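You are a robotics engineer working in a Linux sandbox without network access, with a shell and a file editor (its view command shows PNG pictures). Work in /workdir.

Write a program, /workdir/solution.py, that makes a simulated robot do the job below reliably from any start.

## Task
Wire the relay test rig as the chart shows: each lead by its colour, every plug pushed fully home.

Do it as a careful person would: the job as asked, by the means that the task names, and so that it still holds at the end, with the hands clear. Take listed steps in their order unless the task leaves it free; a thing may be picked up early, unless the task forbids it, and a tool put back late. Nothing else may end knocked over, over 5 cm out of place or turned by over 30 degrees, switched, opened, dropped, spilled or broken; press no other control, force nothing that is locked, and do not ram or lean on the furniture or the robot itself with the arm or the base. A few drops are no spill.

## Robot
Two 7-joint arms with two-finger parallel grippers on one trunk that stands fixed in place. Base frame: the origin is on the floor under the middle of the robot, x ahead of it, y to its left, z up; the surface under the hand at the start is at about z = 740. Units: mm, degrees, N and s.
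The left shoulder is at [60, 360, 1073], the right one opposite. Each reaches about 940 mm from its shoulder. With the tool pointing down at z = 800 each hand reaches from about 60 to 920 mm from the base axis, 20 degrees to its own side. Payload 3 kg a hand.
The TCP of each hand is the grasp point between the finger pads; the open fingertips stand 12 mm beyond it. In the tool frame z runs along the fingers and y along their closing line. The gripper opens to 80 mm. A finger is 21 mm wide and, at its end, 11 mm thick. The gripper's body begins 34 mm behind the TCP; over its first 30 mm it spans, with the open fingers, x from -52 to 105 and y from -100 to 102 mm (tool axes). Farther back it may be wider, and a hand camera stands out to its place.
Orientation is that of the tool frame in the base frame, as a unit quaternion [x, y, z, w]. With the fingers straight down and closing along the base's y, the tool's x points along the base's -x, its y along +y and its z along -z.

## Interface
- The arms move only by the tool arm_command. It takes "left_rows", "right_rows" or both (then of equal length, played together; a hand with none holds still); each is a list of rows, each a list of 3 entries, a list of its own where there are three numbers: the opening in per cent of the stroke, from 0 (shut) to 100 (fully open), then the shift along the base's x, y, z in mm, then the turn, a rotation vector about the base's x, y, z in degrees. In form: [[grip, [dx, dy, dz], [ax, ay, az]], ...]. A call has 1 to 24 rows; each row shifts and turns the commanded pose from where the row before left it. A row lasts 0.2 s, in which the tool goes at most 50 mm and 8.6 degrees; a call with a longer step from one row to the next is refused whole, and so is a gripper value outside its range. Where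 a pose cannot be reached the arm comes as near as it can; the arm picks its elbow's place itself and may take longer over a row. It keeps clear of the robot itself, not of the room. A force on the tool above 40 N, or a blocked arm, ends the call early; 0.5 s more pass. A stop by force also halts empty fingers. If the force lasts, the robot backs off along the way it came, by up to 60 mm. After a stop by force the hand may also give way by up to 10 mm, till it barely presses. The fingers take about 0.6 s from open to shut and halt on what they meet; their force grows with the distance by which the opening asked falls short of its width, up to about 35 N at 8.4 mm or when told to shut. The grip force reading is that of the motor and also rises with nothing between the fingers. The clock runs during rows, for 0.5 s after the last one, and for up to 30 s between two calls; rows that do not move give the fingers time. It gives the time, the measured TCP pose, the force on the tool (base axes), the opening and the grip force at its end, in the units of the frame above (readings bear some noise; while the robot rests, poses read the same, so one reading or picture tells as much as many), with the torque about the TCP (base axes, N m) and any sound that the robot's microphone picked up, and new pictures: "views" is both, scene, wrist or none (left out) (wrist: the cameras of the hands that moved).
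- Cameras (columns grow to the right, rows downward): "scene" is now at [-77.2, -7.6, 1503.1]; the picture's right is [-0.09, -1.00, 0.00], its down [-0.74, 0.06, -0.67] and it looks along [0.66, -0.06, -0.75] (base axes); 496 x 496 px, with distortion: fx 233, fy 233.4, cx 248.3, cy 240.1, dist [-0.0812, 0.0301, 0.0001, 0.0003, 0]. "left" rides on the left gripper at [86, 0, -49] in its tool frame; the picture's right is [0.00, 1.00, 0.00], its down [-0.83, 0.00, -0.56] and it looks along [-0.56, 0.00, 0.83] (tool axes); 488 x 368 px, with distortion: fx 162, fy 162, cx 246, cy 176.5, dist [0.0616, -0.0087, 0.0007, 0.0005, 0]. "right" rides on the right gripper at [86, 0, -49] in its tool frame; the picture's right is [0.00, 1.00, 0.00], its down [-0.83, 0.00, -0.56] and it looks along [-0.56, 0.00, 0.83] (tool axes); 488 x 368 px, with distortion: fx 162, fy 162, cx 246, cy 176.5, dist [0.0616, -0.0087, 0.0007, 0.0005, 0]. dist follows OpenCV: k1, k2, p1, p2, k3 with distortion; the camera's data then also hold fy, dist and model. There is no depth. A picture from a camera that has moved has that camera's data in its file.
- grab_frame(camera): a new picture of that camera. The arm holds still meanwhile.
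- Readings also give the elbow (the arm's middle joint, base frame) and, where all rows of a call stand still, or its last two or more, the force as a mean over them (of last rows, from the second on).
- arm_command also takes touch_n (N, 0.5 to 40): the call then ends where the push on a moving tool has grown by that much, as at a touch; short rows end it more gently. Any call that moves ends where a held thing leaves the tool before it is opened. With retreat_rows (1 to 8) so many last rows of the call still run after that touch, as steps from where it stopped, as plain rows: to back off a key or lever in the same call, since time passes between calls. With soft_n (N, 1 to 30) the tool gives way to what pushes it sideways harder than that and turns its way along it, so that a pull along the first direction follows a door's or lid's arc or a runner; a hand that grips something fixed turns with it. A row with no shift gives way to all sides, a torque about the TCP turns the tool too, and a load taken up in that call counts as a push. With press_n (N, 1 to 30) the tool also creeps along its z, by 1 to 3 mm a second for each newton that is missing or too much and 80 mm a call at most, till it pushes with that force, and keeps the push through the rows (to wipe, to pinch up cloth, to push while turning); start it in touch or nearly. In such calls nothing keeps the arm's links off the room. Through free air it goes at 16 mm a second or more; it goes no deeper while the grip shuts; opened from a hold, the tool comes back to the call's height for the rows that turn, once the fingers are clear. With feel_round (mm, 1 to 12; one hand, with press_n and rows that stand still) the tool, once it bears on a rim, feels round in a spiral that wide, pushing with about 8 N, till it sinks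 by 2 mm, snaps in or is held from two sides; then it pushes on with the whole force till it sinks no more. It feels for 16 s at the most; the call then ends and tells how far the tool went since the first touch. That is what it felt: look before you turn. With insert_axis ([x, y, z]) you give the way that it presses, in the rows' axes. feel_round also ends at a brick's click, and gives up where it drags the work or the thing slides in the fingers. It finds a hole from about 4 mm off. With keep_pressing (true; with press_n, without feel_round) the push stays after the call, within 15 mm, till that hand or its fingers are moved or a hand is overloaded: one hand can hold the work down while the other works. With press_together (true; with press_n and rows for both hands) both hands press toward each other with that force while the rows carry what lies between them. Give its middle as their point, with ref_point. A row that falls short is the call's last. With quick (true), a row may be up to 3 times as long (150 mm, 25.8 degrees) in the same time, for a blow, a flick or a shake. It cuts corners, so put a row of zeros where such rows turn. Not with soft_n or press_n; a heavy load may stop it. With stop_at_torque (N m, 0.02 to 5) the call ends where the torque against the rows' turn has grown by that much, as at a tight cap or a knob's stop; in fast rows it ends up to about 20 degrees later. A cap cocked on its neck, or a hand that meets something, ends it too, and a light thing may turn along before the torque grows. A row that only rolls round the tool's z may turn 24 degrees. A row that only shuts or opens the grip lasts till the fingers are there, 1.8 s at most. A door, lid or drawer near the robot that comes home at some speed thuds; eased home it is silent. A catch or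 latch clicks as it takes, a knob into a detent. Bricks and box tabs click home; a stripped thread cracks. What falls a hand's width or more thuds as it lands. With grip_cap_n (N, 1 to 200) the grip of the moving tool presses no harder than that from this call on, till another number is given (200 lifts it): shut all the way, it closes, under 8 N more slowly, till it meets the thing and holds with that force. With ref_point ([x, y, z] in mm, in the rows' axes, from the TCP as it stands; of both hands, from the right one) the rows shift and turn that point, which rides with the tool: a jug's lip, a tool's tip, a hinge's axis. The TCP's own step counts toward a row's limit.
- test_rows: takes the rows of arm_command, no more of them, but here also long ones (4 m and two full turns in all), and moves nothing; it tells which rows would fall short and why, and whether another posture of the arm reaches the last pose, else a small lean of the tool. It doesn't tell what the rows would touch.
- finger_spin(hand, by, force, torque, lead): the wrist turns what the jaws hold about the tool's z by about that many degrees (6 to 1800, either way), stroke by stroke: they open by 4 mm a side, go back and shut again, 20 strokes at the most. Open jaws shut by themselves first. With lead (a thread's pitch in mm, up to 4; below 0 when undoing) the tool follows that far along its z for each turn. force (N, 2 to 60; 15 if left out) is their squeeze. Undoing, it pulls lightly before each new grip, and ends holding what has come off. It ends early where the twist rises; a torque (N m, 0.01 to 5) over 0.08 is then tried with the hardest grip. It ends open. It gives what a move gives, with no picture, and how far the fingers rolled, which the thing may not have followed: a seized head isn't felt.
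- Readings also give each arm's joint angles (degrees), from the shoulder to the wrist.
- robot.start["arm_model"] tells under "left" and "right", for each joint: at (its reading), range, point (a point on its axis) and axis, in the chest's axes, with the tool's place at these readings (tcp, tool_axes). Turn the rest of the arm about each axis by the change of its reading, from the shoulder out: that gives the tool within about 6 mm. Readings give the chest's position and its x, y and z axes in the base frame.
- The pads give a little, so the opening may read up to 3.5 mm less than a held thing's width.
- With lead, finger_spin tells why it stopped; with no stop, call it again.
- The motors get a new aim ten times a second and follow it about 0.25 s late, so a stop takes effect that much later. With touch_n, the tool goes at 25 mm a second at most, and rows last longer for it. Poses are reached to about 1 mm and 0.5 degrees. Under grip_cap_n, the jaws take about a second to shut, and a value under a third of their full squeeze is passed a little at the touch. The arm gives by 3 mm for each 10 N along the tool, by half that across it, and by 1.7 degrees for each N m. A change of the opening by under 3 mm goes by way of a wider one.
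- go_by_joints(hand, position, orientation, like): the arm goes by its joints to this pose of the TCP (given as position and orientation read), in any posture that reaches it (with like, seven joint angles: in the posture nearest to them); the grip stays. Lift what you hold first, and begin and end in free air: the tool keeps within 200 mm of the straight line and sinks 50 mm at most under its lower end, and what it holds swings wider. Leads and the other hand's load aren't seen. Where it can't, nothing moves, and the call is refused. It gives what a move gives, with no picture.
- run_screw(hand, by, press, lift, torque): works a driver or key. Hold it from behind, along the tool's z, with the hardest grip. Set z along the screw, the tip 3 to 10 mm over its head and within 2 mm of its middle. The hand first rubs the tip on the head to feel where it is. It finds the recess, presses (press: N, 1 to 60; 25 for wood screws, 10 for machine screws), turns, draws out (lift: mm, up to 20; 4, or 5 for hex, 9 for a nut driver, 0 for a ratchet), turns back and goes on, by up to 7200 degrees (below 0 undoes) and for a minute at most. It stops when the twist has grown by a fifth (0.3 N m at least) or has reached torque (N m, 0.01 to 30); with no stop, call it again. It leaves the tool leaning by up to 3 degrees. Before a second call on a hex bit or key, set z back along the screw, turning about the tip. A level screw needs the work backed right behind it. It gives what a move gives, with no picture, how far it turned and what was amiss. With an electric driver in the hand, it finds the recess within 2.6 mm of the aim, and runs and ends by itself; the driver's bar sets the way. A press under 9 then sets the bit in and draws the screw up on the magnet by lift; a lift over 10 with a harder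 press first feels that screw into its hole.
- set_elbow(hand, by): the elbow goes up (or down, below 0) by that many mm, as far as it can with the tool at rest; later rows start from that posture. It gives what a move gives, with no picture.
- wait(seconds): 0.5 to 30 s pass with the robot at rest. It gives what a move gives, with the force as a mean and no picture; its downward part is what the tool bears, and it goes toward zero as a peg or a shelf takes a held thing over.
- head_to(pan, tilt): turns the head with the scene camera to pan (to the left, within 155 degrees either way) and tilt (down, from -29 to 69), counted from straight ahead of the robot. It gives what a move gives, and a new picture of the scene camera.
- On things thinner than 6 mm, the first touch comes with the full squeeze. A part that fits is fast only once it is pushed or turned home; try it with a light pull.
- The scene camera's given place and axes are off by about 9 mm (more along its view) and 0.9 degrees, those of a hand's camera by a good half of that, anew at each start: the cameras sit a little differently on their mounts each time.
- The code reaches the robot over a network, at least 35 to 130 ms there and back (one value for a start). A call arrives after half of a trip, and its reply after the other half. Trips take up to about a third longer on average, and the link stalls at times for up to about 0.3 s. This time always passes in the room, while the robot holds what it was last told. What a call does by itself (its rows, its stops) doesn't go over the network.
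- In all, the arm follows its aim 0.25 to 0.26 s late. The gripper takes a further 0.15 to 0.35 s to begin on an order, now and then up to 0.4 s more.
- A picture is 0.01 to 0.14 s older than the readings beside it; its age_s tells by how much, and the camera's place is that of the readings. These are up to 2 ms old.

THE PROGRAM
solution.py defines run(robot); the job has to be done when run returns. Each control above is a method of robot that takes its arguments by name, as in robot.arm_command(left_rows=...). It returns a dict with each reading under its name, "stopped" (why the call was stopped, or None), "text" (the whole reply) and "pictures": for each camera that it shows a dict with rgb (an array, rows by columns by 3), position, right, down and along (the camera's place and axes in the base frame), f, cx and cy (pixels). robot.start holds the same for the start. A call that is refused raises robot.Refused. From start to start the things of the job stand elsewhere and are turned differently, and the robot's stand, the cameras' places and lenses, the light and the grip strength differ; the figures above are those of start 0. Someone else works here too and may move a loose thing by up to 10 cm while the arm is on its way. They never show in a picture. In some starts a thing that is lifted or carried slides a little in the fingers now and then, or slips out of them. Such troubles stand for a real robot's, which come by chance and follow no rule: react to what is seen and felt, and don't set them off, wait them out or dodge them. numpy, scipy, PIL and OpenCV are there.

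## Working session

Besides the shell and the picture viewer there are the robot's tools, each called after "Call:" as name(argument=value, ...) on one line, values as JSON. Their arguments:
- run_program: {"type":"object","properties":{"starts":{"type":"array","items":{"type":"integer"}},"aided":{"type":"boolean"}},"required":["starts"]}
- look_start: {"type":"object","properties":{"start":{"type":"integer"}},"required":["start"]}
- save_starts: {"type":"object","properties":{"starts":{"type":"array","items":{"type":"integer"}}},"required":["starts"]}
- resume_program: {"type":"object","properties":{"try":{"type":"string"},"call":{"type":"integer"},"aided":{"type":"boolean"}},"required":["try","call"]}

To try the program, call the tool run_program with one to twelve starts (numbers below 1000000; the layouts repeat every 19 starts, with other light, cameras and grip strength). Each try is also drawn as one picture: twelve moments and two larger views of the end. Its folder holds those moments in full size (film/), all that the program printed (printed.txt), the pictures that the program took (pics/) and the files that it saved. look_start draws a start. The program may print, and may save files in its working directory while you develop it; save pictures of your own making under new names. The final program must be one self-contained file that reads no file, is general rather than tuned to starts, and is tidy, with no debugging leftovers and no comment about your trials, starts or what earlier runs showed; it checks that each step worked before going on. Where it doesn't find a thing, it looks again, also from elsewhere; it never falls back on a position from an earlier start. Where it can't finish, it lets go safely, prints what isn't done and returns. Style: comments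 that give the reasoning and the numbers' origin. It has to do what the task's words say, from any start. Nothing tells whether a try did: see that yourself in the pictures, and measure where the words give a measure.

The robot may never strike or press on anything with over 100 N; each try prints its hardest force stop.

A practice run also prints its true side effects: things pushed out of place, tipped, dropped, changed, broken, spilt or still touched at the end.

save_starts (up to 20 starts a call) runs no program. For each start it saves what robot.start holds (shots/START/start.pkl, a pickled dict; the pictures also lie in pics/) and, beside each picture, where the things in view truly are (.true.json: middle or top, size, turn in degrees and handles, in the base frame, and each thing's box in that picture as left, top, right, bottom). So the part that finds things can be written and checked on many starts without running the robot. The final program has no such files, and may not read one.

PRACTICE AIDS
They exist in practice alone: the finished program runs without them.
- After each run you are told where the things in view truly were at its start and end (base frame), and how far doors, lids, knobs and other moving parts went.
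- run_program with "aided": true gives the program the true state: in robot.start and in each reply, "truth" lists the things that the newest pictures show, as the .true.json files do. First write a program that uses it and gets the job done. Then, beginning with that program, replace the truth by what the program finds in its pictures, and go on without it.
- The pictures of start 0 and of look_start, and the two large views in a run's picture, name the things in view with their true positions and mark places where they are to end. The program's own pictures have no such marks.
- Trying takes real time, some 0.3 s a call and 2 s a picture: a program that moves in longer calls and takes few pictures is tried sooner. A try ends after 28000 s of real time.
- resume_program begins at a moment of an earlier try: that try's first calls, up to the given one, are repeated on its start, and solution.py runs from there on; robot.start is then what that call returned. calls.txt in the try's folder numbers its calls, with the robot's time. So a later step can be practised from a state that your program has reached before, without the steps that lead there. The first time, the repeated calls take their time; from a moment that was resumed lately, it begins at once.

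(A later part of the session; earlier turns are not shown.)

```bash
cd /workdir; sed -n 262,412p src/g_job.py
```

```text
        walls, covered, front = obstacles(self.boxes), self.bench.covered(), self.in_front()
        waiting = [c for c in COLOURS if len(front) < 2 and self.bench.loose(c) == 2 and self.must_wait(c)]
        self.due = [c for c in COLOURS if c not in front or (front == [c] and c not in waiting)]
        ranked = []
        for colour, plugs in self.bench.plugs.items():
            rank = 0 if self.bench.loose(colour) < 2 else 10 + 4 * covered[colour]
            if colour in self.stowed:
                rank += 10 + 6 * (colour in waiting) - 0.6 * self.stowed[colour]
            ranked += [(rank + grip.cost + 2 * (plug.fit < 0.92), grip) for plug in plugs for arm in self.arms
                       for hold in HOLDS for grip in self.grips(plug, arm, hold, walls)]
        ranked.sort(key=lambda pair: pair[0])
        say('  ranked', [(g.plug.colour[:3], round(g.plug.middle[1]), g.arm.side[0], g.hold.turn, round(g.hold.lean), g.errand[0], round(g.cost, 1), round(float(r), 1)) for r, g in ranked[:7]], 'wait', waiting)
        best = np.inf, None, None
        for rank, grip in ranked:
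            plan = rank < best[0] and self.plan(grip)
            if plan and rank + 6 * max(0.3 - plan.ease, 0) < best[0]:
                best = rank + 6 * max(0.3 - plan.ease, 0), grip, plan
        return best[1:]

    def descent(self, grip):
        """From over the instruments down to just over a plug."""
        chain = grip.arm.chain
        ways = chain.variants([lifted(grip.pose, HIGH), lifted(grip.pose, GRIP_Z + 35)])
        return max(ways[::-1], key=lambda way: min(chain.best(way).min(), 0.5))

    def plan(self, grip, q=None):
        """The first way of an errand that the arm goes with ease, else the easiest, else None."""
        ways = {'fetch': self.fetch_ways, 'stow': self.stow_ways, 'plug': self.plug_ways}[grip.errand](grip)
        start, plans = self.descent(grip) if q is None else [grip.arm.aim], []
        for way, then in islice(ways, 10):
            plans.append(Plan(way, then, grip.arm.chain.plan([*start, grip.pose, *way, *then], q)[0]))
            if max(plan.ease for plan in plans) > 0.42 - 0.04 * len(plans):
                break
        best = max((plan for plan in plans if plan.ease > -0.1), key=lambda plan: plan.ease, default=None)
        say('  way', grip.errand, grip.plug.colour, grip.arm.side, np.array([p.ease for p in plans]) * 10, best and best.way[-1][:3])
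        return best

    def routes(self, arm, start, end):
        """Ways from one spot to over another with a plug in the hand: low, so that the
        lead stays on the table, or over the instruments where they are in the way."""
        end = end._replace(heading=start.heading + wrap(end.heading - start.heading))
        need = min(12.0, arm.chain.room([lifted(start, CARRY_Z), lifted(end, CARRY_Z)]))
        for z in (CARRY_Z, HIGH):
            for way in arm.chain.variants([lifted(start, GRIP_Z + 30), lifted(start, z), lifted(end, z), lifted(end, CARRY_Z)]):
                if z == HIGH or arm.chain.room([pose for pose in way if pose.point[2] > z - 1]) >= need:
                    yield way

    def hung_ways(self, grip, landing, end, bow=0.0):
        """Ways that lift a loose lead clear of the others and lay it out from landing to end."""
        start, sign, chain = lifted(grip.pose, GRIP_Z + 30), grip.arm.sign, grip.arm.chain
        # What the lead drags along stays well inside the bench's front edge. That high, the arm reaches less far across.
        top = np.array([self.bench.middle[0] - 110, start.point[1], HANG_Z])
        top[1] = sign * max(sign * top[1], 360 - np.sqrt(max(680 ** 2 - (top[0] - 60) ** 2, 0)))
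        bearing = chain.polar(top)[1]
        top = Pose(top, bearing + sign * np.clip(sign * (start.heading - bearing), 40, 90), start.lean)
        for heading in sign * np.array([50.0, 90.0]):
            over = Pose(at_height(landing + HANG_BACK * along(heading), HANG_Z), heading, start.lean)
            yield from chain.variants(paying_out(top, start)[::-1] + paying_out(over, end, bow))

    def free_lane(self, colour):
        return min(set(range(len(COLOURS))) - {lane for c, lane in self.stowed.items() if self.side(c) == self.side(colour)})

    def stow_ways(self, grip):
        """Ways to a free lane beside the instruments, as far back as the arm reaches. Where that leaves
        the lead slack it is laid with its belly inward, so that both plugs point to the arm's own side."""
        sign, middle, walls = grip.arm.sign, self.bench.middle, obstacles(self.boxes)
        lane = self.free_lane(grip.plug.colour)
        z = GRIP_Z + (14 if grip.hold.lean < LEAN else 0)      # taken upright, the plug ends with its tail down
        ends = [Pose(at_height(middle + (back, sign * (535 - 35 * lane)), z), sign * heading)
                for back in range(350, 60, -10) for heading in (35, 10, -15)]
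        lean = stance_at(grip.socket, walls).lean      # it has to be taken up again with the lean for its socket
        again = [lifted(end, GRIP_Z)._replace(lean=lean) for end in ends]
        ends = (end for end, pose, ease in zip(ends, again, grip.arm.chain.best(again))
                if ease > 0.35 and clearance(walls, pose, 22.0) > 15)
        for end in islice(ends, 0, 10, 3):
            landing = np.array([max(end.point[0] - LAID, middle[0] - 190), middle[1] + sign * (520 - 40 * lane), TABLE])
            bow = min(9 * np.sqrt(LAID + 1 - end.point[0] + landing[0]), 100)      # of a circular arc
            for way in self.hung_ways(grip, landing, lifted(end, z + 25), -sign * bow):
                yield way + [end], []

    def strain(self, socket, points, headings, arms):
        """For a grip in line by the best of the arms that reach on to this socket."""
        there = socket_pose(socket, SHOULDER, 0.0)
        return np.min([arm.chain.strain(points, headings) + min(arm.chain.strain(*there[:2]), 3) for arm in arms], 0)

    def landing(self, grip):
        """Where a lead's second plug is to lie: outside the finished leads, within the lead's
        length of the first socket, and far enough from the outer instrument for the palm."""
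        sign, front = grip.arm.sign, self.bench.middle[0] - 205
        last = min(socket.box.pose[0] for socket in self.wiring[grip.plug.colour]) - 170
        offsets = patch(np.arange(0, max(last - front, 1), 10), np.arange(280, 400, 10))
        spots = offsets * (1, sign) + (front, grip.socket.box.sockets()[grip.socket.number][1])
        cost = 30 * self.bench.read(cv2.GaussianBlur(self.bench.others(grip.plug.colour), (0, 0), 25), spots)
        cost += np.linalg.norm(offsets - (15, 350), axis=1) / 200
        # The plug ends about 30 mm farther on and in, turned by its lead to between 40 and 80 degrees.
        second = next(socket for socket in self.wiring[grip.plug.colour] if socket != grip.socket)
        for heading in (40, 60, 80):
            cost += np.minimum(self.strain(second, spots + (30, -30 * sign), heading * sign, self.arms), 3) / 6
        return at_height(spots[cost.argmin()], TABLE)

    def plug_ways(self, grip):
        """Ways to where the hand sees the socket, and on into it. A loose lead is laid out on the way."""
        socket, lean, walls = grip.socket, grip.pose.lean, obstacles(self.boxes)
        roll = stance_at(socket, walls, lean).roll
        # A socket close before the shoulder leaves the wrist no room, so the hand turns to it from nearer.
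        distances = np.array([STAND_OFF, 90.0, 77.0, 68.0])
        facing = [socket_pose(socket, distance, CARRY_Z - SOCKET_Z, lean) for distance in distances]
        n = (np.minimum(grip.arm.chain.best(facing), 0.35) + distances / 500).argmax()
        then = [before_socket(socket, lean, roll, DROP, distances[n]), socket_pose(socket, SHOULDER - 4, DROP, lean, roll)]
        if self.bench.loose(grip.plug.colour) == 2:
            ways = self.hung_ways(grip, self.landing(grip), facing[0])
        else:
            ways = self.routes(grip.arm, grip.pose, facing[0])
        for way in ways:
            yield way + [facing[n]], then

    def fetch_ways(self, grip):
        """Ways to free spots from which the plug can be taken in line, even once the other sockets are full."""
        plug, bench = grip.plug, self.bench
        walls = obstacles(self.boxes, [socket for socket in self.empty() if socket != grip.socket])
        x, y, heading = (a.ravel() for a in np.meshgrid(np.arange(-210, -50, 11.0), np.arange(-500, 501, 12.5),
                                                        np.arange(-135, 136, 15.0)))
        spots = np.c_[x + bench.middle[0], y + bench.middle[1], np.full(len(x), GRIP_Z)]
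        moved, turned = np.linalg.norm(spots - plug.middle, axis=1), wrap(heading - plug.heading)
        cost = (turned / 65) ** 2 + moved / 250      # the stiff lead swings a plug back that is turned much
        cost[moved + np.abs(turned) < 45] = np.inf
        cost += grip.arm.chain.strain(spots, grip.pose.heading + turned, grip.hold.lean)
        takers = [arm for arm in self.arms if arm.sign == self.side(plug.colour) or bench.loose(plug.colour) < 2]
        for swing in (0, -turned / 3):
            cost += self.strain(grip.socket, spots, heading + swing, takers)
        for socket in self.wiring[plug.colour]:
            if socket.number in socket.box.filled:
                cost[np.linalg.norm(spots - socket_pose(socket, BODY + BOOT, 0.0).point, axis=1) > CABLE - 30] = np.inf
        for old in self.setbacks:
            cost += 0.5 * (np.linalg.norm(spots - old.plug.middle, axis=1) < 30)
        keep = np.argsort(cost)[:min(4000, np.isfinite(cost).sum())]
        for hold, weight in ((HOLDS[0], 2.0), (grip.hold, 0.7)):
            cost[keep] += weight * clutter(bench, plug.colour, spots[keep], heading[keep], hold)
        offered = []
        for n in keep[np.argsort(cost[keep])]:
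            pose = grip_pose(spots[n], heading[n], grip.hold)
            if (all(np.linalg.norm(spots[n] - spots[m]) + abs(heading[n] - heading[m]) > 40 for m in offered)
                    and all(clearance(walls, grip_pose(spots[n], heading[n] + swing, HOLDS[0]), 22.0) > 12
                            for swing in (0, -turned[n] / 3))
                    and clearance(walls, pose, grip.hold.opening) > 8):
                offered.append(n)
                for way in islice(self.routes(grip.arm, grip.pose, pose), 1):
                    yield way + [pose._replace(heading=way[-1].heading + wrap(pose.heading - way[-1].heading))], []

    # -- Handling ------------------------------------------------------------
    def sight_plug(self, grip, radius):
```

```bash
cd /workdir; cat src/e_0chain.py src/e_arm.py
```

```text
# ---------------------------------------------------------------------------
# Postures
# ---------------------------------------------------------------------------
LEAN = 44.0                 # below 38 the camera meets the lids, above 54 the palm the table
GRIP_Z = TABLE + 16.7       # TCP height at which the leaning fingertips just miss the table
HIGH = TABLE + 150.0        # with the TCP here the whole hand passes over the instruments
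Pose = namedtuple('Pose', 'point heading lean roll', defaults=(LEAN, 0.0))
Leg = namedtuple('Leg', 'first last count ease')


def lifted(pose, z):
    return pose._replace(point=at_height(pose.point, z))


def steps(start, poses, mm=50.0, degrees=12.0):
    """The way from start through the poses, cut into steps no longer than that."""
    way = []
    for a, b in zip([start, *poses], poses):
        turn = np.linalg.norm(np.subtract(b[1:], a[1:]))
        count = int(np.ceil(max(np.linalg.norm(b.point - a.point) / mm, turn / degrees, 1)))
        way += [Pose(*(p + t * (q - p) for p, q in zip(a, b))) for t in np.arange(1, count + 1) / count]
    return way


class Chain:
    """An arm's joints, for many postures (rows of seven angles in radians) at once.

    Under rows the arm moves its joints as little as it can, so the elbow drifts,
    and the posture in which a way is begun decides whether it can be finished."""

    def __init__(self, start, side):
        model, chest = start['arm_model'][side], np.array(start['chest axes'])
        self.sign, self.boxes = (1 if side == 'left' else -1), []
        self.rest, (self.low, self.high) = np.radians(model['at']), np.radians(model['range']).T
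        self.points = start['chest position'] + np.array([*model['point'], model['tcp']]) @ chest
        self.axes, self.tool = np.array(model['axis']) @ chest, (np.array(model['tool_axes']) @ chest).T
        # First guesses have the elbow out to its own side. With it straight up,
        # joint 6 reaches its end when the fingers lean toward the panels.
        self.guesses = np.radians(np.random.default_rng(0).uniform(
            (-120, 40, 50, 80, -150, 30, -170), (-10, 90, 130, 150, -50, 120, 40), (24, 7)))
        # The ease of a grip on the table goes by the distance from the shoulder and the turn against that line.
        reach, turn = np.meshgrid(np.arange(180, 990, 30.0), np.arange(-180, 181, 15.0), indexing='ij')
        self.tables = {}
        for lean, near_z in ((0.0, HIGH), (LEAN, GRIP_Z + 20)):      # close in, it is the lifted hand that lacks room
            spots = self.points[0] * (1, 1, 0) + reach[..., None] * along(0.0) + np.where(reach < 500, near_z, GRIP_Z)[..., None] * UP
            self.tables[lean] = self.best([Pose(*pair, lean) for pair in zip(spots.reshape(-1, 3), turn.ravel())]).reshape(turn.shape)

    def frames(self, q):
        """A point on each joint's axis and then the TCP, the joints' axes, and the tool's axes."""
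        turns = Rotation.from_rotvec(((q - self.rest)[..., None] * self.axes).reshape(-1, 3)).as_matrix().reshape(-1, 7, 3, 3)
        turn, points, axes = np.eye(3), [np.tile(self.points[0], (len(q), 1))], []
        for n in range(7):
            turn = turn @ turns[:, n]
            axes.append(turn @ self.axes[n])
            points.append(points[-1] + turn @ (self.points[n + 1] - self.points[n]))
        return np.stack(points, 1), np.stack(axes, 1), turn @ self.tool

    def rates(self, q):
        """How each joint shifts and turns the tool, 300 mm counting as a radian; and the tool's place and axes."""
        points, axes, tool = self.frames(q)
        return np.concatenate([np.cross(axes, points[:, 7:] - points[:, :7]) / 300, axes], 2), points[:, 7], tool

    def solve(self, q, poses, rounds):
        """The postures nearest to q that reach the poses (each for an equal share of q), and their ease."""
        goal, axes = (np.repeat(part, len(q) // len(poses), 0)
                      for part in ([pose.point for pose in poses], [tool_axes(*pose[1:]) for pose in poses]))
        for _ in range(rounds):
            rates, point, tool = self.rates(q)
            miss = np.c_[(goal - point) / 300, Rotation.from_matrix(axes @ tool.transpose(0, 2, 1)).as_rotvec()]
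            step = (rates @ np.linalg.solve(rates.transpose(0, 2, 1) @ rates + 2e-4 * np.eye(6), miss[..., None]))[..., 0]
            q = np.clip(q + step / np.maximum(np.abs(step).max(1, keepdims=True) / 0.4, 1), self.low, self.high)
        return q, np.clip(np.minimum(self.ease(q), 2 - 100 * np.linalg.norm(miss, axis=1)), -1, 1)

    def ease(self, q):
        """Below 0 for a posture that can't be taken, 1 or more for one with room all round."""
        points, axes, _ = self.frames(q)
        angles, elbow = np.degrees(q), points[:, 3]
        # At the wrist the forearm bulges inward: 85 mm along joint 6, and 65 round that.
        bulge = points[:, 5] - 85 * self.sign * axes[:, 5]
        room = np.min([bulge[:, 2] - TABLE] + [box.distance(bulge) for box in self.boxes], 0)
        # With the upper arm upright or tipped inward, joints 1 and 3 may spin: possible, but a last resort.
        outward = np.maximum((angles[:, 1:3].min(1) - 5) / 35, 0.1)
        return np.min([outward, (np.degrees(np.minimum(q - self.low, self.high - q)).min(1) - 1) / 15,
                       (angles[:, 3] - 33) / 20,     # the arm is at full stretch at 27 degrees
                       (161 - angles[:, 3]) / 8,     # and from 160 on it shies from its own shoulder
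                       (elbow[:, 2] - TABLE - 170) / 80,                      # the elbow stays over what is on the benches
                       (np.linalg.norm(elbow[:, :2], axis=1) - 200) / 60,     # and clear of the head
                       (room - 72) / 25], 0)

    def best(self, poses):
        """The ease of the best posture for each pose."""
        return self.solve(np.tile(self.guesses, (len(poses), 1)), poses, 16)[1].reshape(len(poses), -1).max(1)

    def strain(self, points, headings, lean=LEAN):
        """For grips on the table: 0 for an easy one, up to 2 at the limits, infinite beyond them."""
        reach, bearing = self.polar(points)
        turn = wrap(headings - bearing)
        index = np.reshape([(reach - 180) / 30, (turn + 180) / 15], (2, -1))
        ease = map_coordinates(self.tables[min(lean, LEAN)], index, order=1, cval=-1).reshape(np.shape(turn))
        return np.where(ease < -0.3, np.inf, np.clip(1.6 - 2 * ease, 0, 2))

    def polar(self, points):
        """Distance and direction from the shoulder, as seen from above."""
        away = points[..., :2] - self.points[0, :2]
        return np.linalg.norm(away, axis=-1), np.degrees(np.arctan2(away[..., 1], away[..., 0]))

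    def variants(self, poses):
        """The way through the poses in short steps: with the fingers turned outward where it runs close
        to the shoulder, and as it is. By the arm's model, the wrist needs that turn from 470 mm
        inward, and less of it well over or under the shoulder's height."""
        way = [poses[0], *steps(poses[0], poses[1:], 40.0, 8.0)]
        points, heading = np.array([pose.point for pose in way]), np.array([pose.heading for pose in way])
        reach, bearing = self.polar(points)
        least = 7.7 * np.sqrt(np.maximum(np.interp(points[:, 2], (757, 860, 1070, 1230), (415, 470, 470, 380)) - reach, 0))
        more = (least > 0) * (least - self.sign * (heading - bearing))
        number = np.arange(len(way))
        more = np.maximum((more - 8.0 * np.abs(number - number[:, None])).max(1), 0)
        for share in (1.0, 0.8, 0.6) if more.max() > 5 else ():
            turned = [pose._replace(heading=pose.heading + self.sign * share * turn) for pose, turn in zip(way, more)]
            if self.room(turned) >= min(self.room(way), 7):
                return [turned, way]
        return [way]

    def room(self, way):
        """How close the hand comes to the instruments and the plugs in them."""
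        walls = obstacles(self.boxes) if self.boxes else np.zeros((0, 3))
        return min(clearance(walls, pose, 40.0) for pose in way)

    def swings(self, q, pose):
        """The postures that raising or lowering the elbow leads to from q, the nearest first."""
        idle = np.linalg.svd(self.rates(q[None])[0][0])[0][:, -1]
        fan, ease = self.solve(q + np.r_[0:1.7:17j, 0:-1.7:17j][:, None] * idle, [pose], 6)
        rise = np.diff(self.frames(fan)[0][:, 3, 2].reshape(2, -1))
        onward = (rise * np.sign(rise[:, :1]) > 0.2) & (ease.reshape(2, -1)[:, 1:] > min(ease[0], 0) - 0.02)
        onward &= (rise[:, :1] * rise[::-1, :1] < 0) | (fan[1::17, 2:3] > fan[0, 2])     # from its top it sinks outward
        reached = np.logical_and.accumulate(onward, 1)
        return np.r_[fan[:1], fan.reshape(2, -1, 7)[:, 1:].transpose(1, 0, 2)[reached.T]]

    def leg(self, postures, way, worth=0.02):
        """The best of the postures to set out in, and how far to go before the
        elbow is set anew. worth is the ease that one more step makes up for."""
        trail, eases = [postures], []
        for pose in way[:18]:
            q, ease = self.solve(trail[-1], [pose], 3)
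            trail.append(q)
            eases.append(ease)
        worst = np.minimum.accumulate(eases)
        score = np.minimum(worst, 0.7) + 0.1 * worst + 3 * np.minimum(worst - 0.1, 0) + worth * np.arange(len(worst))[:, None]
        score[:, 0] += 0.05      # the first needs no swing
        step, n = np.unravel_index(score.argmax(), score.shape)
        return Leg(postures[n], trail[step + 1][n], step + 1, worst[step, n])

    def plan(self, poses, q=None):
        """The least ease along a way and the posture to begin it in, from q or from any posture."""
        way, legs = steps(poses[0], poses[1:] or poses), []
        if q is None:
            postures, ease = self.solve(self.guesses, poses[:1], 16)
            if ease.max() < -0.1:
                return ease.max(), None
            postures = postures[ease >= min(ease.max(), 0.3)]
        else:
            postures = self.swings(q, poses[0])
        while True:
            legs.append(self.leg(postures, way))
            here, *way = way[legs[-1].count - 1:]
            if legs[-1].ease < -0.1 or not way:
                return min(leg.ease for leg in legs), legs[0].first
            postures = self.swings(legs[-1].last, here)

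# ---------------------------------------------------------------------------
# The arms
# ---------------------------------------------------------------------------
def smoothed(start, way, span):
    """A running mean over so many steps. Over 6 rows, one swing of a hanging lead, it sets none off."""
    values = np.array([[*pose.point, *pose[1:]] for pose in [start] * (span - 1) + way + way[-1:] * (span - 1)])
    means = [values[n:n + span].mean(0) for n in range(len(values) - span + 1)]
    return [Pose(mean[:3], *mean[3:]) for mean in means]


class Arm:
    """One arm. It keeps the commanded pose itself, since rows count from that
    and the measured one lags it by a millimetre or two."""

    def __init__(self, robot, side):
        self.robot, self.side = robot, side
        self.sign = 1 if side == 'left' else -1
        self.chain, self.mount = Chain(robot.start, side), np.zeros(6)
        self.fence = 620.0      # beyond this x the hand only goes straight on and back, past the chart
        self.reply, self.heard = robot.start, ''
        self.opening = self.read('grip_width')
        self.aim = Pose(None, 180.0 * self.sign, 0.0)
        self.resync()
        self.home = Pose(np.array([540.0, 560.0 * self.sign, TABLE + 340]), 60.0 * self.sign)

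    def read(self, name):
        return np.array(self.reply[f'{self.side}_{name}'], float)

    def resync(self):
        """After a stop, the commanded pose is where the tool is."""
        self.axes = Rotation.from_quat(self.read('orientation')).as_matrix()
        x, y, z = self.axes.T
        heading = np.degrees(np.arctan2(y[0], -y[1]))
        self.aim = Pose(self.read('position'), self.aim.heading + wrap(heading - self.aim.heading),
                        np.degrees(np.arctan2(x[2], -z[2])), -np.degrees(np.arcsin(y[2])))

    def _rows(self, poses, mm):
        rows, point, axes = [], self.aim.point, self.axes
        for pose in steps(self.aim, poses, mm, 8.01):
            new = tool_axes(*pose[1:])
            twist = Rotation.from_matrix(new @ axes.T).as_rotvec(degrees=True)
            parts = int(np.ceil(max(np.linalg.norm(twist), 1) / 8.55))
            rows += [self._row((pose.point - point) / parts, twist / parts)] * parts
            point, axes = pose.point, new
        return rows

    def _row(self, shift=np.zeros(3), twist=np.zeros(3)):
        return [float(np.clip(self.opening / 0.8, 0, 100)), shift.tolist(), twist.tolist()]

    def _command(self, rows, **options):
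        """Runs rows; False if they were cut short."""
        self.reply = self.robot.arm_command(**{self.side + '_rows': rows}, **options)
        self.heard += self.reply.get('heard', '')
        whole = not self.reply['stopped'] and 'out of reach' not in self.reply['text']
        if not whole:
            self.resync()
        return whole

    def move(self, *poses, mm=48.0, rest=0, **options):
        """Goes through the poses, then stands for rest rows. False if cut short."""
        rows = self._rows(poses, mm) + [self._row()] * rest
        for n in range(0, len(rows), 24):
            if not self._command(rows[n:n + 24], **options):
                return False
        if poses:
            self.aim = poses[-1]
            self.axes = tool_axes(*self.aim[1:])
        return True

    def follow(self, *poses, rest=0):
        """Moves only if the robot finds the way in reach and clear of itself."""
        rows = self._rows(poses, 48.0)[:24]
        return 'every row' in self.robot.test_rows(**{self.side + '_rows': rows})['text'] and self.move(*poses, rest=rest)

    def settle(self, pose):
        """Takes out what the joints' friction leaves of the way to a pose."""
        for _ in range(3):
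            miss = pose.point - self.read('position')
            if np.abs(miss).max() < 0.7 or not self.move(self.aim._replace(point=self.aim.point + miss), rest=1):
                break

    def press(self, way, force, rest, **options):
        """Pushes along a way with a force, for so many rows."""
        self.move(rest=rest, press_n=force, insert_axis=way.tolist(), **options)
        self.resync()

    def wiggle(self, way, force, pivot, degrees):
        """Pushes along a way while the hand nods once round a pivot, half as far sideways."""
        turn, side = np.linspace(0, 2 * np.pi, 11)[:, None], -self.axes[:, 1]
        ring = degrees * (np.cos(turn) * side + 0.5 * np.sin(turn) * np.cross(way, side))
        twists = np.diff(np.pad(ring, ((1, 2), (0, 0))), axis=0)
        self._command([self._row(twist=twist) for twist in twists], press_n=force, insert_axis=way.tolist(),
                      ref_point=(pivot - self.read('position')).tolist())
        self.resync()

    def set_grip(self, opening):
        self.opening = opening
        return self.move(rest=2)

    def look(self):
        """A picture from the hand, which must be at rest."""
        self.move(rest=1, views='wrist')
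        return View(self.reply, self.side, self.mount)

    def joints(self):
        return np.radians(self.read('joint angles'))

    def set_elbow(self, way, worth):
        """Sets the elbow for the first steps of a way; returns that leg of it."""
        postures = self.chain.swings(self.joints(), self.aim)
        leg = self.chain.leg(postures, way, worth)
        now, then = self.chain.frames(np.array([postures[0], leg.first]))[0][:, 3, 2]
        if abs(then - now) > 3:
            self.reply = self.robot.set_elbow(hand=self.side, by=float(then - now))
        return leg

    def ready(self, *poses):
        """Sets the elbow for a short way that is then gone in one; False if no setting will do."""
        return self.set_elbow(steps(self.aim, poses), 10.0).ease > -0.2

    def carry(self, *poses, mm=45.0, span=1, rest=0):
        """Goes a long way in legs, setting the elbow for each. False if it stops short."""
        way = steps(self.aim, poses, mm, 8.0)
        while way:
            leg = self.set_elbow(way, 0.02)
            part, way = smoothed(self.aim, way[:leg.count], span), way[leg.count:]
            say('    leg', leg.count, '%.2f' % leg.ease, self.aim.point, self.read('joint angles')) if leg.ease < 0.2 else 0
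            if leg.ease < -0.2 or not self.follow(*part, rest=0 if way else rest):
                return False
        return True

    def jump(self, pose, like):
        """Goes by the joints, into the posture nearest to like."""
        axes = tool_axes(*pose[1:])
        try:
            self.reply = self.robot.go_by_joints(
                hand=self.side, position=pose.point.tolist(),
                orientation=Rotation.from_matrix(axes).as_quat().tolist(), like=np.degrees(like).tolist())
        except self.robot.Refused:
            return False
        self.aim, self.axes = pose, axes
        if self.reply['stopped']:
            self.resync()
        return not self.reply['stopped']

    def gate(self, pose, z):
        """The pose, at least that high and drawn back to the fence."""
        return pose._replace(point=np.array([min(pose.point[0], self.fence), pose.point[1], max(pose.point[2], z)]))

    def easiest(self, poses, then=()):
        """The easiest variant of the way through the poses, and its ease with those to follow."""
        return max(((way[1:], self.chain.plan([self.aim, *way, *then], self.joints())[0])
                    for way in self.chain.variants([self.aim, *poses])), key=lambda pair: pair[1])

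    def rise(self, z=HIGH):
        """Straight up; the hand may turn only once the fingers are over what lies on the table."""
        if self.aim.point[2] < GRIP_Z + 30:
            self.move(lifted(self.aim, GRIP_Z + 35), mm=18)
        return self.aim.point[2] > z - 1 or self.carry(*self.easiest([lifted(self.aim, z)])[0], mm=30, rest=1)

    def direct(self, pose, then):
        gates = [self.gate(end, HIGH) for end in (self.aim, pose)
                 if end.point[0] > self.fence and abs(pose.point[1] - self.aim.point[1]) > 60]
        return self.easiest([*gates, pose], [pose, *then])

    def travel(self, pose, then=()):
        """Takes the empty hand over the instruments to a pose at least that high,
        in a posture that suits the poses to follow. False if there is no way."""
        if not self.rise() and self.aim.point[2] < HIGH - 10:
            return False
        way, ease = self.direct(pose, then)
        # By the joints the tool may sink by 50 mm and swing, hence the extra height.
        for outward in (0, 35, 70) if ease < 0.3 else ():
            above = self.gate(pose, HIGH + 80)._replace(heading=pose.heading + outward * self.sign)
            better, like = self.chain.plan([above, self.gate(pose, HIGH), pose, *then])
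            if better > max(ease + 0.15, 0):
                say('    jump', above.point, above.heading, self.read('joint angles'), '%.2f %.2f' % (ease, better))
                if self.rise(HIGH + 80) and self.carry(self.gate(self.aim, HIGH)) and self.jump(above, like):
                    return self.carry(self.gate(pose, HIGH), pose, rest=1)
                way, ease = self.direct(pose, then)
        say('    travel %.2f' % ease, pose.point, pose.heading) if ease < 0.2 else 0
        return ease > -0.2 and self.carry(*way, pose, rest=1)

    def park(self):
        """Out to its own side, clear of the other arm and of the head's view."""
        if self.reply is self.robot.start:      # the first change of posture is a wide one, so not before the chart
            self.follow(self.home._replace(heading=100.0 * self.sign))
        if np.linalg.norm(self.aim.point - self.home.point) + abs(self.aim.heading - self.home.heading) > 10:
            self.travel(self.home)
```

```bash
cd /workdir; cat src/a_base.py src/d_leads.py src/f_hand.py
```

```text
from collections import namedtuple
from itertools import islice

import cv2
import numpy as np
from scipy.ndimage import map_coordinates
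from scipy.optimize import least_squares
from scipy.sparse import coo_matrix
from scipy.sparse.csgraph import dijkstra
from scipy.spatial import cKDTree
from scipy.spatial.transform import Rotation

# ---------------------------------------------------------------------------
# Sizes of the equipment (mm), measured on it with the hand cameras.
# ---------------------------------------------------------------------------
TABLE = 740.0
SOCKET_Z = TABLE + 52.0      # all sockets sit in one row at this height
DISC = 10.5                  # radius of the coloured disc round a socket's hole
# Per instrument: width, depth, height, socket pitch, and its terminals from
# left to right with their disc colours. The chart lists them in this order.
INSTRUMENTS = {
    'supply': (150, 190, 125, 45.0, (('EARTH', 'green'), ('MINUS', 'black'), ('PLUS', 'red'))),
    'jig': (250, 160, 100, 40.0, (('EARTH', 'green'), ('A1', 'grey'), ('A2', 'grey'),
                                  ('NC', 'grey'), ('COM', 'grey'), ('NO', 'grey'))),
    'meter': (160, 190, 125, 45.0, (('GUARD', 'grey'), ('LO', 'grey'), ('HI', 'grey'))),
}
# A plug, from the shoulder where the pin leaves its six-sided body.
PIN, BODY, BOOT, PLUG_RADIUS = 18.0, 34.0, 8.0, 6.0
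CABLE = 410.0
COLOURS = ('green', 'black', 'red', 'yellow', 'blue')
UP = np.array([0.0, 0.0, 1.0])


def along(heading):
    """Level unit vector(s) of a heading in degrees, counted from x toward y."""
    h = np.radians(heading)
    return np.stack([np.cos(h), np.sin(h), np.zeros_like(h, dtype=float)], -1)


def wrap(angle):
    return (angle + 180.0) % 360.0 - 180.0


def at_height(point, z):
    return np.array([point[0], point[1], z], float)


def rolled_up(heading, roll):
    """The vertical after a roll about the heading; above 0 it lifts the left side."""
    return UP * np.cos(np.radians(roll)) - along(heading + 90) * np.sin(np.radians(roll))


def tool_axes(heading, lean, roll):
    """Fingers tipped by lean from straight down toward the heading, with the
    camera on that side, so that it looks down on what they hold."""
    a, up, t = along(heading), rolled_up(heading, roll), np.radians(lean)
    x, z = a * np.cos(t) + up * np.sin(t), a * np.sin(t) - up * np.cos(t)
    return np.stack([x, np.cross(z, x), z], 1)


# ---------------------------------------------------------------------------
# Pictures
# ---------------------------------------------------------------------------
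class View:
    """A picture with its camera. mount is the camera's error on its bracket
    (shift in mm and turn in degrees, camera axes); it is shared between the
    views of one camera, so all of them profit when it is refined."""

    def __init__(self, reply, camera, mount):
        pic = reply['pictures'][camera]
        self.camera, self.mount = camera, mount
        self.rgb = np.asarray(pic['rgb'], np.float32)
        self.given = np.array(pic['position'], float), np.array([pic['right'], pic['down'], pic['along']], float)
        self.focal = np.array([pic['f'], pic.get('fy', pic['f'])], float)
        self.centre = np.array([pic['cx'], pic['cy']], float)
        self.dist = np.array(pic.get('dist', [0.0] * 5), float)
        self.free = np.ones(self.rgb.shape[:2], np.uint8)
        if camera != 'scene':
            self.tcp = np.array(reply[camera + '_position'], float)
            self.axes = Rotation.from_quat(reply[camera + '_orientation']).as_matrix()
            self.opening = reply[camera + '_grip_width']
            self.mask_fingers()

    def pose(self, mount=None):
        m = self.mount if mount is None else mount
        place, axes = self.given
        return place + m[:3] @ axes, Rotation.from_rotvec(m[3:], degrees=True).as_matrix().T @ axes

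    def project(self, points, mount=None):
        """Pixels of points; far outside the picture for those out of view."""
        place, axes = self.pose(mount)
        c = (np.asarray(points, float) - place) @ axes.T
        depth = np.maximum(c[..., 2], 1e-3)
        x, y = c[..., 0] / depth, c[..., 1] / depth
        r2 = np.minimum(x * x + y * y, 5.0)     # the lens model folds back farther out
        k1, k2, p1, p2, k3 = self.dist
        gain = 1 + r2 * (k1 + r2 * (k2 + r2 * k3))
        x, y = np.clip(x, -3, 3), np.clip(y, -3, 3)
        u = x * gain + 2 * p1 * x * y + p2 * (r2 + 2 * x * x)
        v = y * gain + p1 * (r2 + 2 * y * y) + 2 * p2 * x * y
        uv = np.stack([u, v], -1) * self.focal + self.centre
        uv[c[..., 2] < 1.0] = -1000.0
        return uv

    def sample(self, points):
        """Colours at points, and whether each is in view and not behind a finger."""
        uv = self.project(points).astype(np.float32)
        shape = uv.shape[:-1]
        uv = uv.reshape(-1, 2)
        count = len(uv)
        uv = np.pad(uv, ((0, -count % 512), (0, 0))).reshape(-1, 512, 2)
        rgb = cv2.remap(self.rgb, uv, None, cv2.INTER_CUBIC, borderMode=cv2.BORDER_REPLICATE)
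        seen = cv2.remap(self.free, uv, None, cv2.INTER_NEAREST)
        return (np.maximum(rgb.reshape(-1, 3)[:count], 1.0).reshape(*shape, 3),
                seen.ravel()[:count].reshape(shape) > 0)

    def mask_fingers(self):
        """Blank the fingers: outlines (half width, from and to beyond the
        opening, z) of tip and shank in the tool frame, with a rim to spare."""
        sections = ((11, -1, 12, 13), (12, -1, 15, -9), (13, 9, 27, -24), (15, 12, 38, -38))
        self.free[:] = 1
        for side in (-1, 1):
            for pair in zip(sections, sections[1:]):
                corners = [[sx * w, side * (self.opening / 2 + y), z]
                           for w, y0, y1, z in pair for y in (y0, y1) for sx in (-1, 1)]
                uv = self.project(self.tcp + np.array(corners) @ self.axes.T)
                cv2.fillConvexPoly(self.free, cv2.convexHull(uv.round().astype(np.int32)), 0)
        self.free[-36:] = 0      # the gripper's body shows along the lower edge
        self.free = cv2.erode(self.free, np.ones((5, 5), np.uint8), borderValue=0)


def colour_shares(ratio):
    """Per lead colour, how much of each pixel it covers (0 to 1). ratio is the
    picture divided by its pale background, which takes out cast and shade."""
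    top = ratio.max(-1)
    chroma = top - ratio.min(-1)
    r, g, b = np.moveaxis(ratio, -1, 0)
    hue = np.degrees(np.arctan2(np.sqrt(3) * (g - b), 2 * r - g - b))
    coloured = np.clip((chroma - 0.05) / 0.08, 0, 1)
    # Per colour: its hue, how far that strays, and the saturation of a pixel half covered by it.
    shares = {colour: coloured * (np.abs(wrap(hue - middle)) < width) * np.clip(0.5 + (chroma / top - half) / 0.26, 0, 1)
              for colour, middle, width, half in (('red', -3, 25, 0.35), ('yellow', 47, 25, 0.40),
                                                  ('green', 130, 42, 0.24), ('blue', 222, 35, 0.32))}
    shares['black'] = np.clip((0.70 - top) / 0.22, 0, 1) * np.clip(1 - 1.5 * coloured * (chroma / top - 0.15) / 0.25, 0, 1)
    return shares

# ---------------------------------------------------------------------------
# The leads on the table
# ---------------------------------------------------------------------------
class Plug(namedtuple('Plug', 'colour middle heading fit')):
    """middle is that of the body, heading the way the pin points."""

    def at(self, ahead):
        return self.middle + np.asarray(ahead)[..., None] * along(self.heading)


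def patch(ahead, aside):
    return np.stack(np.meshgrid(ahead, aside, indexing='ij'), -1).reshape(-1, 2).astype(float)


def placed(shape, point, heading):
    """Points (ahead, to the left) put down at a point and heading; both may be arrays."""
    heading = np.asarray(heading, float)
    return (np.asarray(point)[..., None, :2] + shape[:, :1] * along(heading)[..., None, :2]
            + shape[:, 1:] * along(heading + 90)[..., None, :2])


def table_shares(view, boxes, points):
    """A picture laid on a grid of points (1 mm) just over the table: per lead
    colour how much of each it covers, and which of them the picture shows."""
    eye, low = view.pose()[0], points[0, 0]
    rgb, seen = view.sample(points)
    seen &= np.linalg.norm(points - eye, axis=-1) < 1.9 * (eye[2] - low[2])     # within 58 degrees of straight down
    for box in boxes:
        seen[seen] = ~box.hides(eye, points[seen], 3.0)
        behind = box.local(points)
        seen &= (behind[..., 0] < 0) | (np.abs(behind[..., 1]) > box.width / 2)     # the chart's dark foot is there
    seen = seen.astype(np.uint8)
    for box in boxes:
        for socket in box.sockets()[list(box.filled)]:     # plugs in sockets hide the table, too
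            outline = placed(patch((0, -BODY - BOOT - 4), (-11, 11)), socket, box.heading) - eye[:2]
            outline = eye[:2] + outline * (eye[2] - low[2]) / (eye[2] - SOCKET_Z) - low[:2]
            cv2.fillConvexPoly(seen, cv2.convexHull(outline[:, ::-1].round().astype(np.int32)), 0)
    seen = seen > 0
    bright = rgb[seen & (rgb.sum(-1) >= np.median(rgb[seen].sum(-1)))] if seen.any() else np.ones((1, 3))
    ratio = rgb / np.median(bright, 0)
    # The bare table's brightness: what is left when dark things under 31 mm wide are closed over.
    level = np.where(seen, cv2.blur(ratio.min(-1), (3, 3)), 0).astype(np.float32)
    bare = cv2.morphologyEx(level, cv2.MORPH_CLOSE, cv2.getStructuringElement(cv2.MORPH_ELLIPSE, (31, 31)))
    shares = colour_shares(ratio / np.maximum(bare, 0.3)[..., None])
    shares = {colour: (share * seen).astype(np.float32) for colour, share in shares.items()}
    # Gloss makes a black plug look hollow from straight above.
    black = cv2.morphologyEx(shares.pop('black') * (bare > 0.4), cv2.MORPH_CLOSE, cv2.getStructuringElement(cv2.MORPH_ELLIPSE, (9, 9)))
    shares['black'] = np.clip(black - sum(shares.values()), 0, 1)
    return shares, seen


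def window(low, high, origin):
    return tuple(slice(int(a), int(b)) for a, b in zip(low - origin, high - origin))


class Scan:
    """The table between two corners, 1 mm a pixel; each spot is from the nearest picture that shows it."""

    def __init__(self, views, boxes, low, high):
        self.low, self.z = low, TABLE + PLUG_RADIUS
        x, y = np.meshgrid(*(np.arange(a, b) for a, b in zip(low, high)), indexing='ij')
        points = np.stack([x, y, np.full_like(x, self.z)], -1)
        self.shares = {colour: np.zeros(x.shape, np.float32) for colour in COLOURS}
        self.sight = np.full(points.shape, 1e4)      # from the camera to each spot
        for view in views:
            eye = view.pose()[0]
            part = window(*(np.clip(np.floor(eye[:2] + side * 1.62 * (eye[2] - self.z)), low, high) for side in (-1, 1)), low)
            if min(x[part].shape) < 40:
                continue
            shares, seen = table_shares(view, boxes, points[part])
            sight = points[part] - eye
            nearer = seen & (np.linalg.norm(sight, axis=-1) < np.linalg.norm(self.sight[part], axis=-1))
            self.sight[part][nearer] = sight[nearer]
            for colour in COLOURS:
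                self.shares[colour][part][nearer] = shares[colour][nearer]
        self.seen = self.sight[..., 2] < 0
        self.any = np.clip(sum(self.shares.values()), 0, 1)

    def read(self, layer, points):
        index = np.moveaxis(points[..., :2] - self.low, -1, 0)
        return map_coordinates(layer.astype(np.float32, copy=False), index, order=1)

    def plugs(self, colour):
        """The plugs of a colour, best first: a bar as wide as a plug's body, with
        its colour at neither side nor in front, and the lead going on behind."""
        own = self.shares[colour]
        covered = np.maximum(own, 0.6 * self.any)     # another lead may lie across it
        thick = cv2.blur(own, (9, 9))
        seeds = np.argwhere(thick[::2, ::2] > 0.7) * 2 + self.low
        seeds = seeds[np.argsort(-self.read(cv2.blur(own, (21, 21)), seeds))[:2500]]
        body, tail = patch(np.arange(-15, 16, 5), (-4, 0, 4)), patch((-22, -26, -30), (-1.5, 1.5))
        flanks = patch(np.arange(-15, 16, 7.5), (-10, 10))
        front, waist = patch((22, 26), (-5, -3.5, 3.5, 5)), patch((-24, -28), (-6, 6))
        lead = patch((23, 29, 35, 40), (-1, 1))
        headings = np.arange(-180, 180, 10.0)

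        def mean(layer, shape):
            return self.read(layer, placed(shape, seeds[:, None], headings)).mean(-1)

        if not len(seeds):
            return []
        fill = 0.5 * (mean(own, body) + mean(covered, body))
        shape = fill - 0.6 * mean(own, flanks) - 0.35 * mean(own, front) - 0.2 * mean(own, waist)
        score = shape + 0.25 * (mean(covered, tail) - mean(own, lead))
        score[(fill < 0.7) | (shape < 0.55)] = 0
        found = []
        while score.max() > 0.75:
            n, k = np.unravel_index(score.argmax(), score.shape)
            plug = self._refine(Plug(colour, at_height(seeds[n], self.z), headings[k], score[n, k]))
            score[(np.linalg.norm(seeds - seeds[n], axis=1) < 22) | (np.linalg.norm(seeds - plug.at(-25.0)[:2], axis=1) < 22)] = 0
            if self.shows(plug):
                found.append(plug)
        return found

    def shows(self, plug):
        return self.read(self.seen, placed(patch((-22, 0, 24), (-6, 6)), plug.middle, plug.heading)).min() > 0.9

    def _refine(self, plug):
        """Centres the plug on its body's outline and sets it by the shoulder."""
        own = self.shares[plug.colour]
        ahead, aside = np.arange(-13, 14, 2.0), np.arange(-10, 10.1, 0.5)
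        for _ in range(3):
            cut = self.read(own, placed(patch(ahead, aside), plug.middle, plug.heading)).reshape(len(ahead), -1)
            width = cut.sum(1) + 1e-6
            whole = np.exp(-((width - np.percentile(width, 65)) / 3) ** 2) + 0.02
            slope, offset = np.polyfit(ahead, cut @ aside / width, 1, w=whole)
            plug = plug._replace(middle=plug.middle + offset * along(plug.heading + 90),
                                 heading=plug.heading + np.degrees(np.arctan(slope)))
            ends = np.arange(8, 26, 0.5)
            cut = self.read(own, placed(patch(ends, (-4, 4)), plug.middle, plug.heading)).reshape(len(ends), -1)
            shoulder = ends[0] + 0.5 * np.clip(cut.mean(1) / 0.9, 0, 1).sum()
            # Seen at a slant, the body's height draws its outline out.
            sight = self.sight[tuple(np.clip(plug.middle[:2] - self.low, 0, np.subtract(own.shape, 1)).astype(int))]
            shoulder -= 0.8 * PLUG_RADIUS * abs(sight @ along(plug.heading) / sight[2])
            plug = plug._replace(middle=plug.at(float(np.clip(shoulder - BODY / 2, -2, 2))))
        return plug._replace(heading=wrap(plug.heading))


class Bench:
    """The newest view of every spot round the instruments, and the loose plugs there."""

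    def __init__(self, boxes):
        self.boxes = boxes
        self.middle = np.mean([box.pose[:2] for box in boxes], 0)
        # The bench ends 265 mm before the panels, 420 behind them and 610 to each side.
        self.low, size = np.floor(self.middle - (320, 620)), (740, 1240)
        self.high = self.low + size
        self.shares = {colour: np.full(size, 0.03, np.float32) for colour in COLOURS}     # unseen isn't quite free
        self.plugs = {colour: [] for colour in COLOURS}
        self.sums = {}

    def loose(self, colour):
        """How many plugs of this lead are not in a socket."""
        return 2 - sum(list(box.filled.values()).count(colour) for box in self.boxes)

    def update(self, views, radius=450.0):
        """Takes in pictures; returns the plugs that they show."""
        if not views:
            return []
        eyes = np.array([view.pose()[0][:2] for view in views])
        low, high = (np.clip(np.floor(corner), self.low, self.high) for corner in (eyes.min(0) - radius, eyes.max(0) + radius))
        if (high - low).min() < 40:
            return []
        scan = Scan(views, self.boxes, low, high)
        shown, self.sums = [], {}
        for colour in COLOURS:
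            self.shares[colour][window(low, high, self.low)][scan.seen] = scan.shares[colour][scan.seen]
            new = scan.plugs(colour) if self.loose(colour) else []
            old = [p for p in self.plugs[colour]
                   if not scan.shows(p) and all(np.linalg.norm(p.middle - q.middle) > 30 for q in new)]
            # A plug fits by 1 or more; two strands of a lead side by side come to 0.9 at most.
            self.plugs[colour] = sorted(new + old, key=lambda p: p.fit < 0.92)[:self.loose(colour)]
            shown += [p for p in self.plugs[colour] if any(p is q for q in new)]
        return shown

    def forget(self, colour):
        """For a lead that has been picked up."""
        self.shares[colour][:], self.plugs[colour], self.sums = 0.0, [], {}

    def read(self, layer, points):
        return map_coordinates(layer, np.moveaxis(points[..., :2] - self.low, -1, 0), order=1, cval=0.1)

    def others(self, colour, width=1):
        """How much the leads of other colours cover each spot; with a width of 7, only their plugs."""
        if (colour, width) not in self.sums:
            kernel = cv2.getStructuringElement(cv2.MORPH_ELLIPSE, (width, width))
            self.sums[colour, width] = np.minimum(sum(cv2.morphologyEx(share, cv2.MORPH_OPEN, kernel)
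                                                      for c, share in self.shares.items() if c != colour), 1)
        return self.sums[colour, width]

    def trace(self, colour):
        """Points along a loose lead from shoulder to shoulder: the cheapest way on a 2 mm
        grid, where its own colour costs least and the bare table most."""
        own, others = self.shares[colour][::2, ::2], self.others(colour)[::2, ::2]
        cost = (1 + (1 - own) * (24 - 18 * others)).ravel()
        index = np.arange(cost.size).reshape(own.shape)
        pairs = ((index[1:], index[:-1]), (index[:, 1:], index[:, :-1]),
                 (index[1:, 1:], index[:-1, :-1]), (index[1:, :-1], index[:-1, 1:]))
        a, b = (np.concatenate([pair[k].ravel() for pair in pairs]) for k in (0, 1))
        length = np.concatenate([np.full(pair[0].size, step) for pair, step in zip(pairs, (1, 1, 1.41, 1.41))])
        start, end = (index[tuple(((plug.middle[:2] - self.low) / 2).astype(int))] for plug in self.plugs[colour])
        graph = coo_matrix((length * (cost[a] + cost[b]), (a, b)), shape=(cost.size,) * 2)
        before = dijkstra(graph, directed=False, indices=start, return_predecessors=True)[1]
        way = [end]
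        while way[-1] != start:
            way.append(before[way[-1]])
        bodies = [plug.at(np.arange(2, 15, 2.0))[:, :2] for plug in self.plugs[colour]]
        return np.concatenate([self.low + 2 * np.stack(np.unravel_index(way, own.shape), -1)] + bodies)

    def covered(self):
        """Per loose lead, about how many others lie on it: where two cross,
        the upper one shows on the track of the lower, and not the other way round."""
        tracks = {c: self.trace(c) for c in COLOURS if len(self.plugs[c]) == 2}
        hidden = {(lower, upper): 2 * np.clip(self.read(self.shares[upper], track) - self.read(self.shares[lower], track), 0, 1).sum()
                  for lower, track in tracks.items() for upper in COLOURS}
        say('  hidden', {a[:3] + '<' + b[:3]: round(float(v), 1) for (a, b), v in hidden.items() if v > 0.5})
        # A lead is 4 mm thick. Where a plug doesn't show, something may well lie on it.
        return {lower: sum(np.clip((hidden[lower, upper] - hidden.get((upper, lower), 0)) / 4, 0, 1) for upper in COLOURS)
                if lower in tracks else 0.6 for lower in COLOURS}


def plug_profile(view, colour, origin, heading, ahead):
    """A plug's colour sampled on a level plane through origin, along a line
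    and 10 mm to each side: an array of len(ahead) by 41. Gloss is closed over."""
    wide = np.arange(-40, 40.1, 0.5)
    points = placed(patch(ahead, wide), origin, heading)
    rgb, seen = view.sample(np.c_[points, np.full(len(points), origin[2])])
    pale = rgb[seen & (rgb.sum(-1) >= np.percentile(rgb[seen].sum(-1), 70))] if seen.any() else np.ones((1, 3))
    share = colour_shares(rgb / np.median(pale, 0))[colour].reshape(len(ahead), -1)
    return cv2.morphologyEx(share.astype(np.float32), cv2.MORPH_CLOSE, np.ones((1, 15), np.uint8))[:, np.abs(wide) <= 10]

# ---------------------------------------------------------------------------
# Room for the hand
# ---------------------------------------------------------------------------
def hand_parts(opening):
    """The hand as boxes in the tool frame: x from, to, half width, z from, to."""
    return np.array([(-11, 11, opening / 2 + 12, -12, 12),      # fingertips
                     (-12, 12, opening / 2 + 22, -19, -12),     # shanks
                     (-13, 13, opening / 2 + 29, -26, -19), (-13, 13, opening / 2 + 35, -34, -26),
                     (-32, 32, 104, -130, -34),                 # palm
                     (-52, 0, 18, -90, -45),                    # plug on the palm's back
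                     (0, 86, 18, -80, -34), (0, 97, 18, -80, -46), (0, 106, 18, -80, -59),   # camera
                     (-70, 70, 70, -320, -130)], float)         # wrist


def obstacles(boxes, more=()):
    """Points on the instruments' fronts and sides and on the plugs in them, and in
    more sockets. A plug counts as reaching down to the table, as the hand comes from above."""
    points = []
    for box in boxes:
        half = box.width / 2
        outline = np.concatenate([patch([0], np.linspace(-half, half, int(half / 3))),
                                  patch(np.arange(6, box.depth, 12), (-half, half))])
        walls = [(placed(outline, box.pose, box.heading), box.height)]
        for k, socket in enumerate(box.sockets()):
            if k in box.filled or (box, k) in more:
                outline = patch(-np.linspace(6, BODY + BOOT + 6, 7), (-7, 7))
                walls.append((placed(outline, socket, box.heading), SOCKET_Z - TABLE + 7))
        for xy, height in walls:
            points += [np.c_[xy, np.full(len(xy), TABLE + z)] for z in np.arange(height, 5, -5.0)]
    return np.concatenate(points)


def headroom(pose, opening):
    """Height of the hand's lowest corner over the table."""
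    x0, x1, half, z0, z1 = hand_parts(opening).T
    x, y, z = tool_axes(*pose[1:])[2]
    return pose.point[2] - TABLE + (np.minimum(x0 * x, x1 * x) - half * abs(y) + np.minimum(z0 * z, z1 * z)).min()


def clearance(points, pose, opening):
    """Least distance (mm, below 0 inside) from the hand at a pose to the points."""
    local = (points - pose.point) @ tool_axes(*pose[1:])
    local = local[(np.abs(local[:, :2]) < 140).all(1) & (local[:, 2] < 45) & (local[:, 2] > -350)]
    if not len(local):
        return 30.0
    x, y, z = local.T[:, :, None]
    x0, x1, half, z0, z1 = hand_parts(opening).T
    out = np.stack([np.maximum(x0 - x, x - x1), np.abs(y) - half, np.maximum(z0 - z, z - z1)])
    return min((np.sqrt((np.maximum(out, 0) ** 2).sum(0)) + np.minimum(out.max(0), 0)).min(), 30.0)
```

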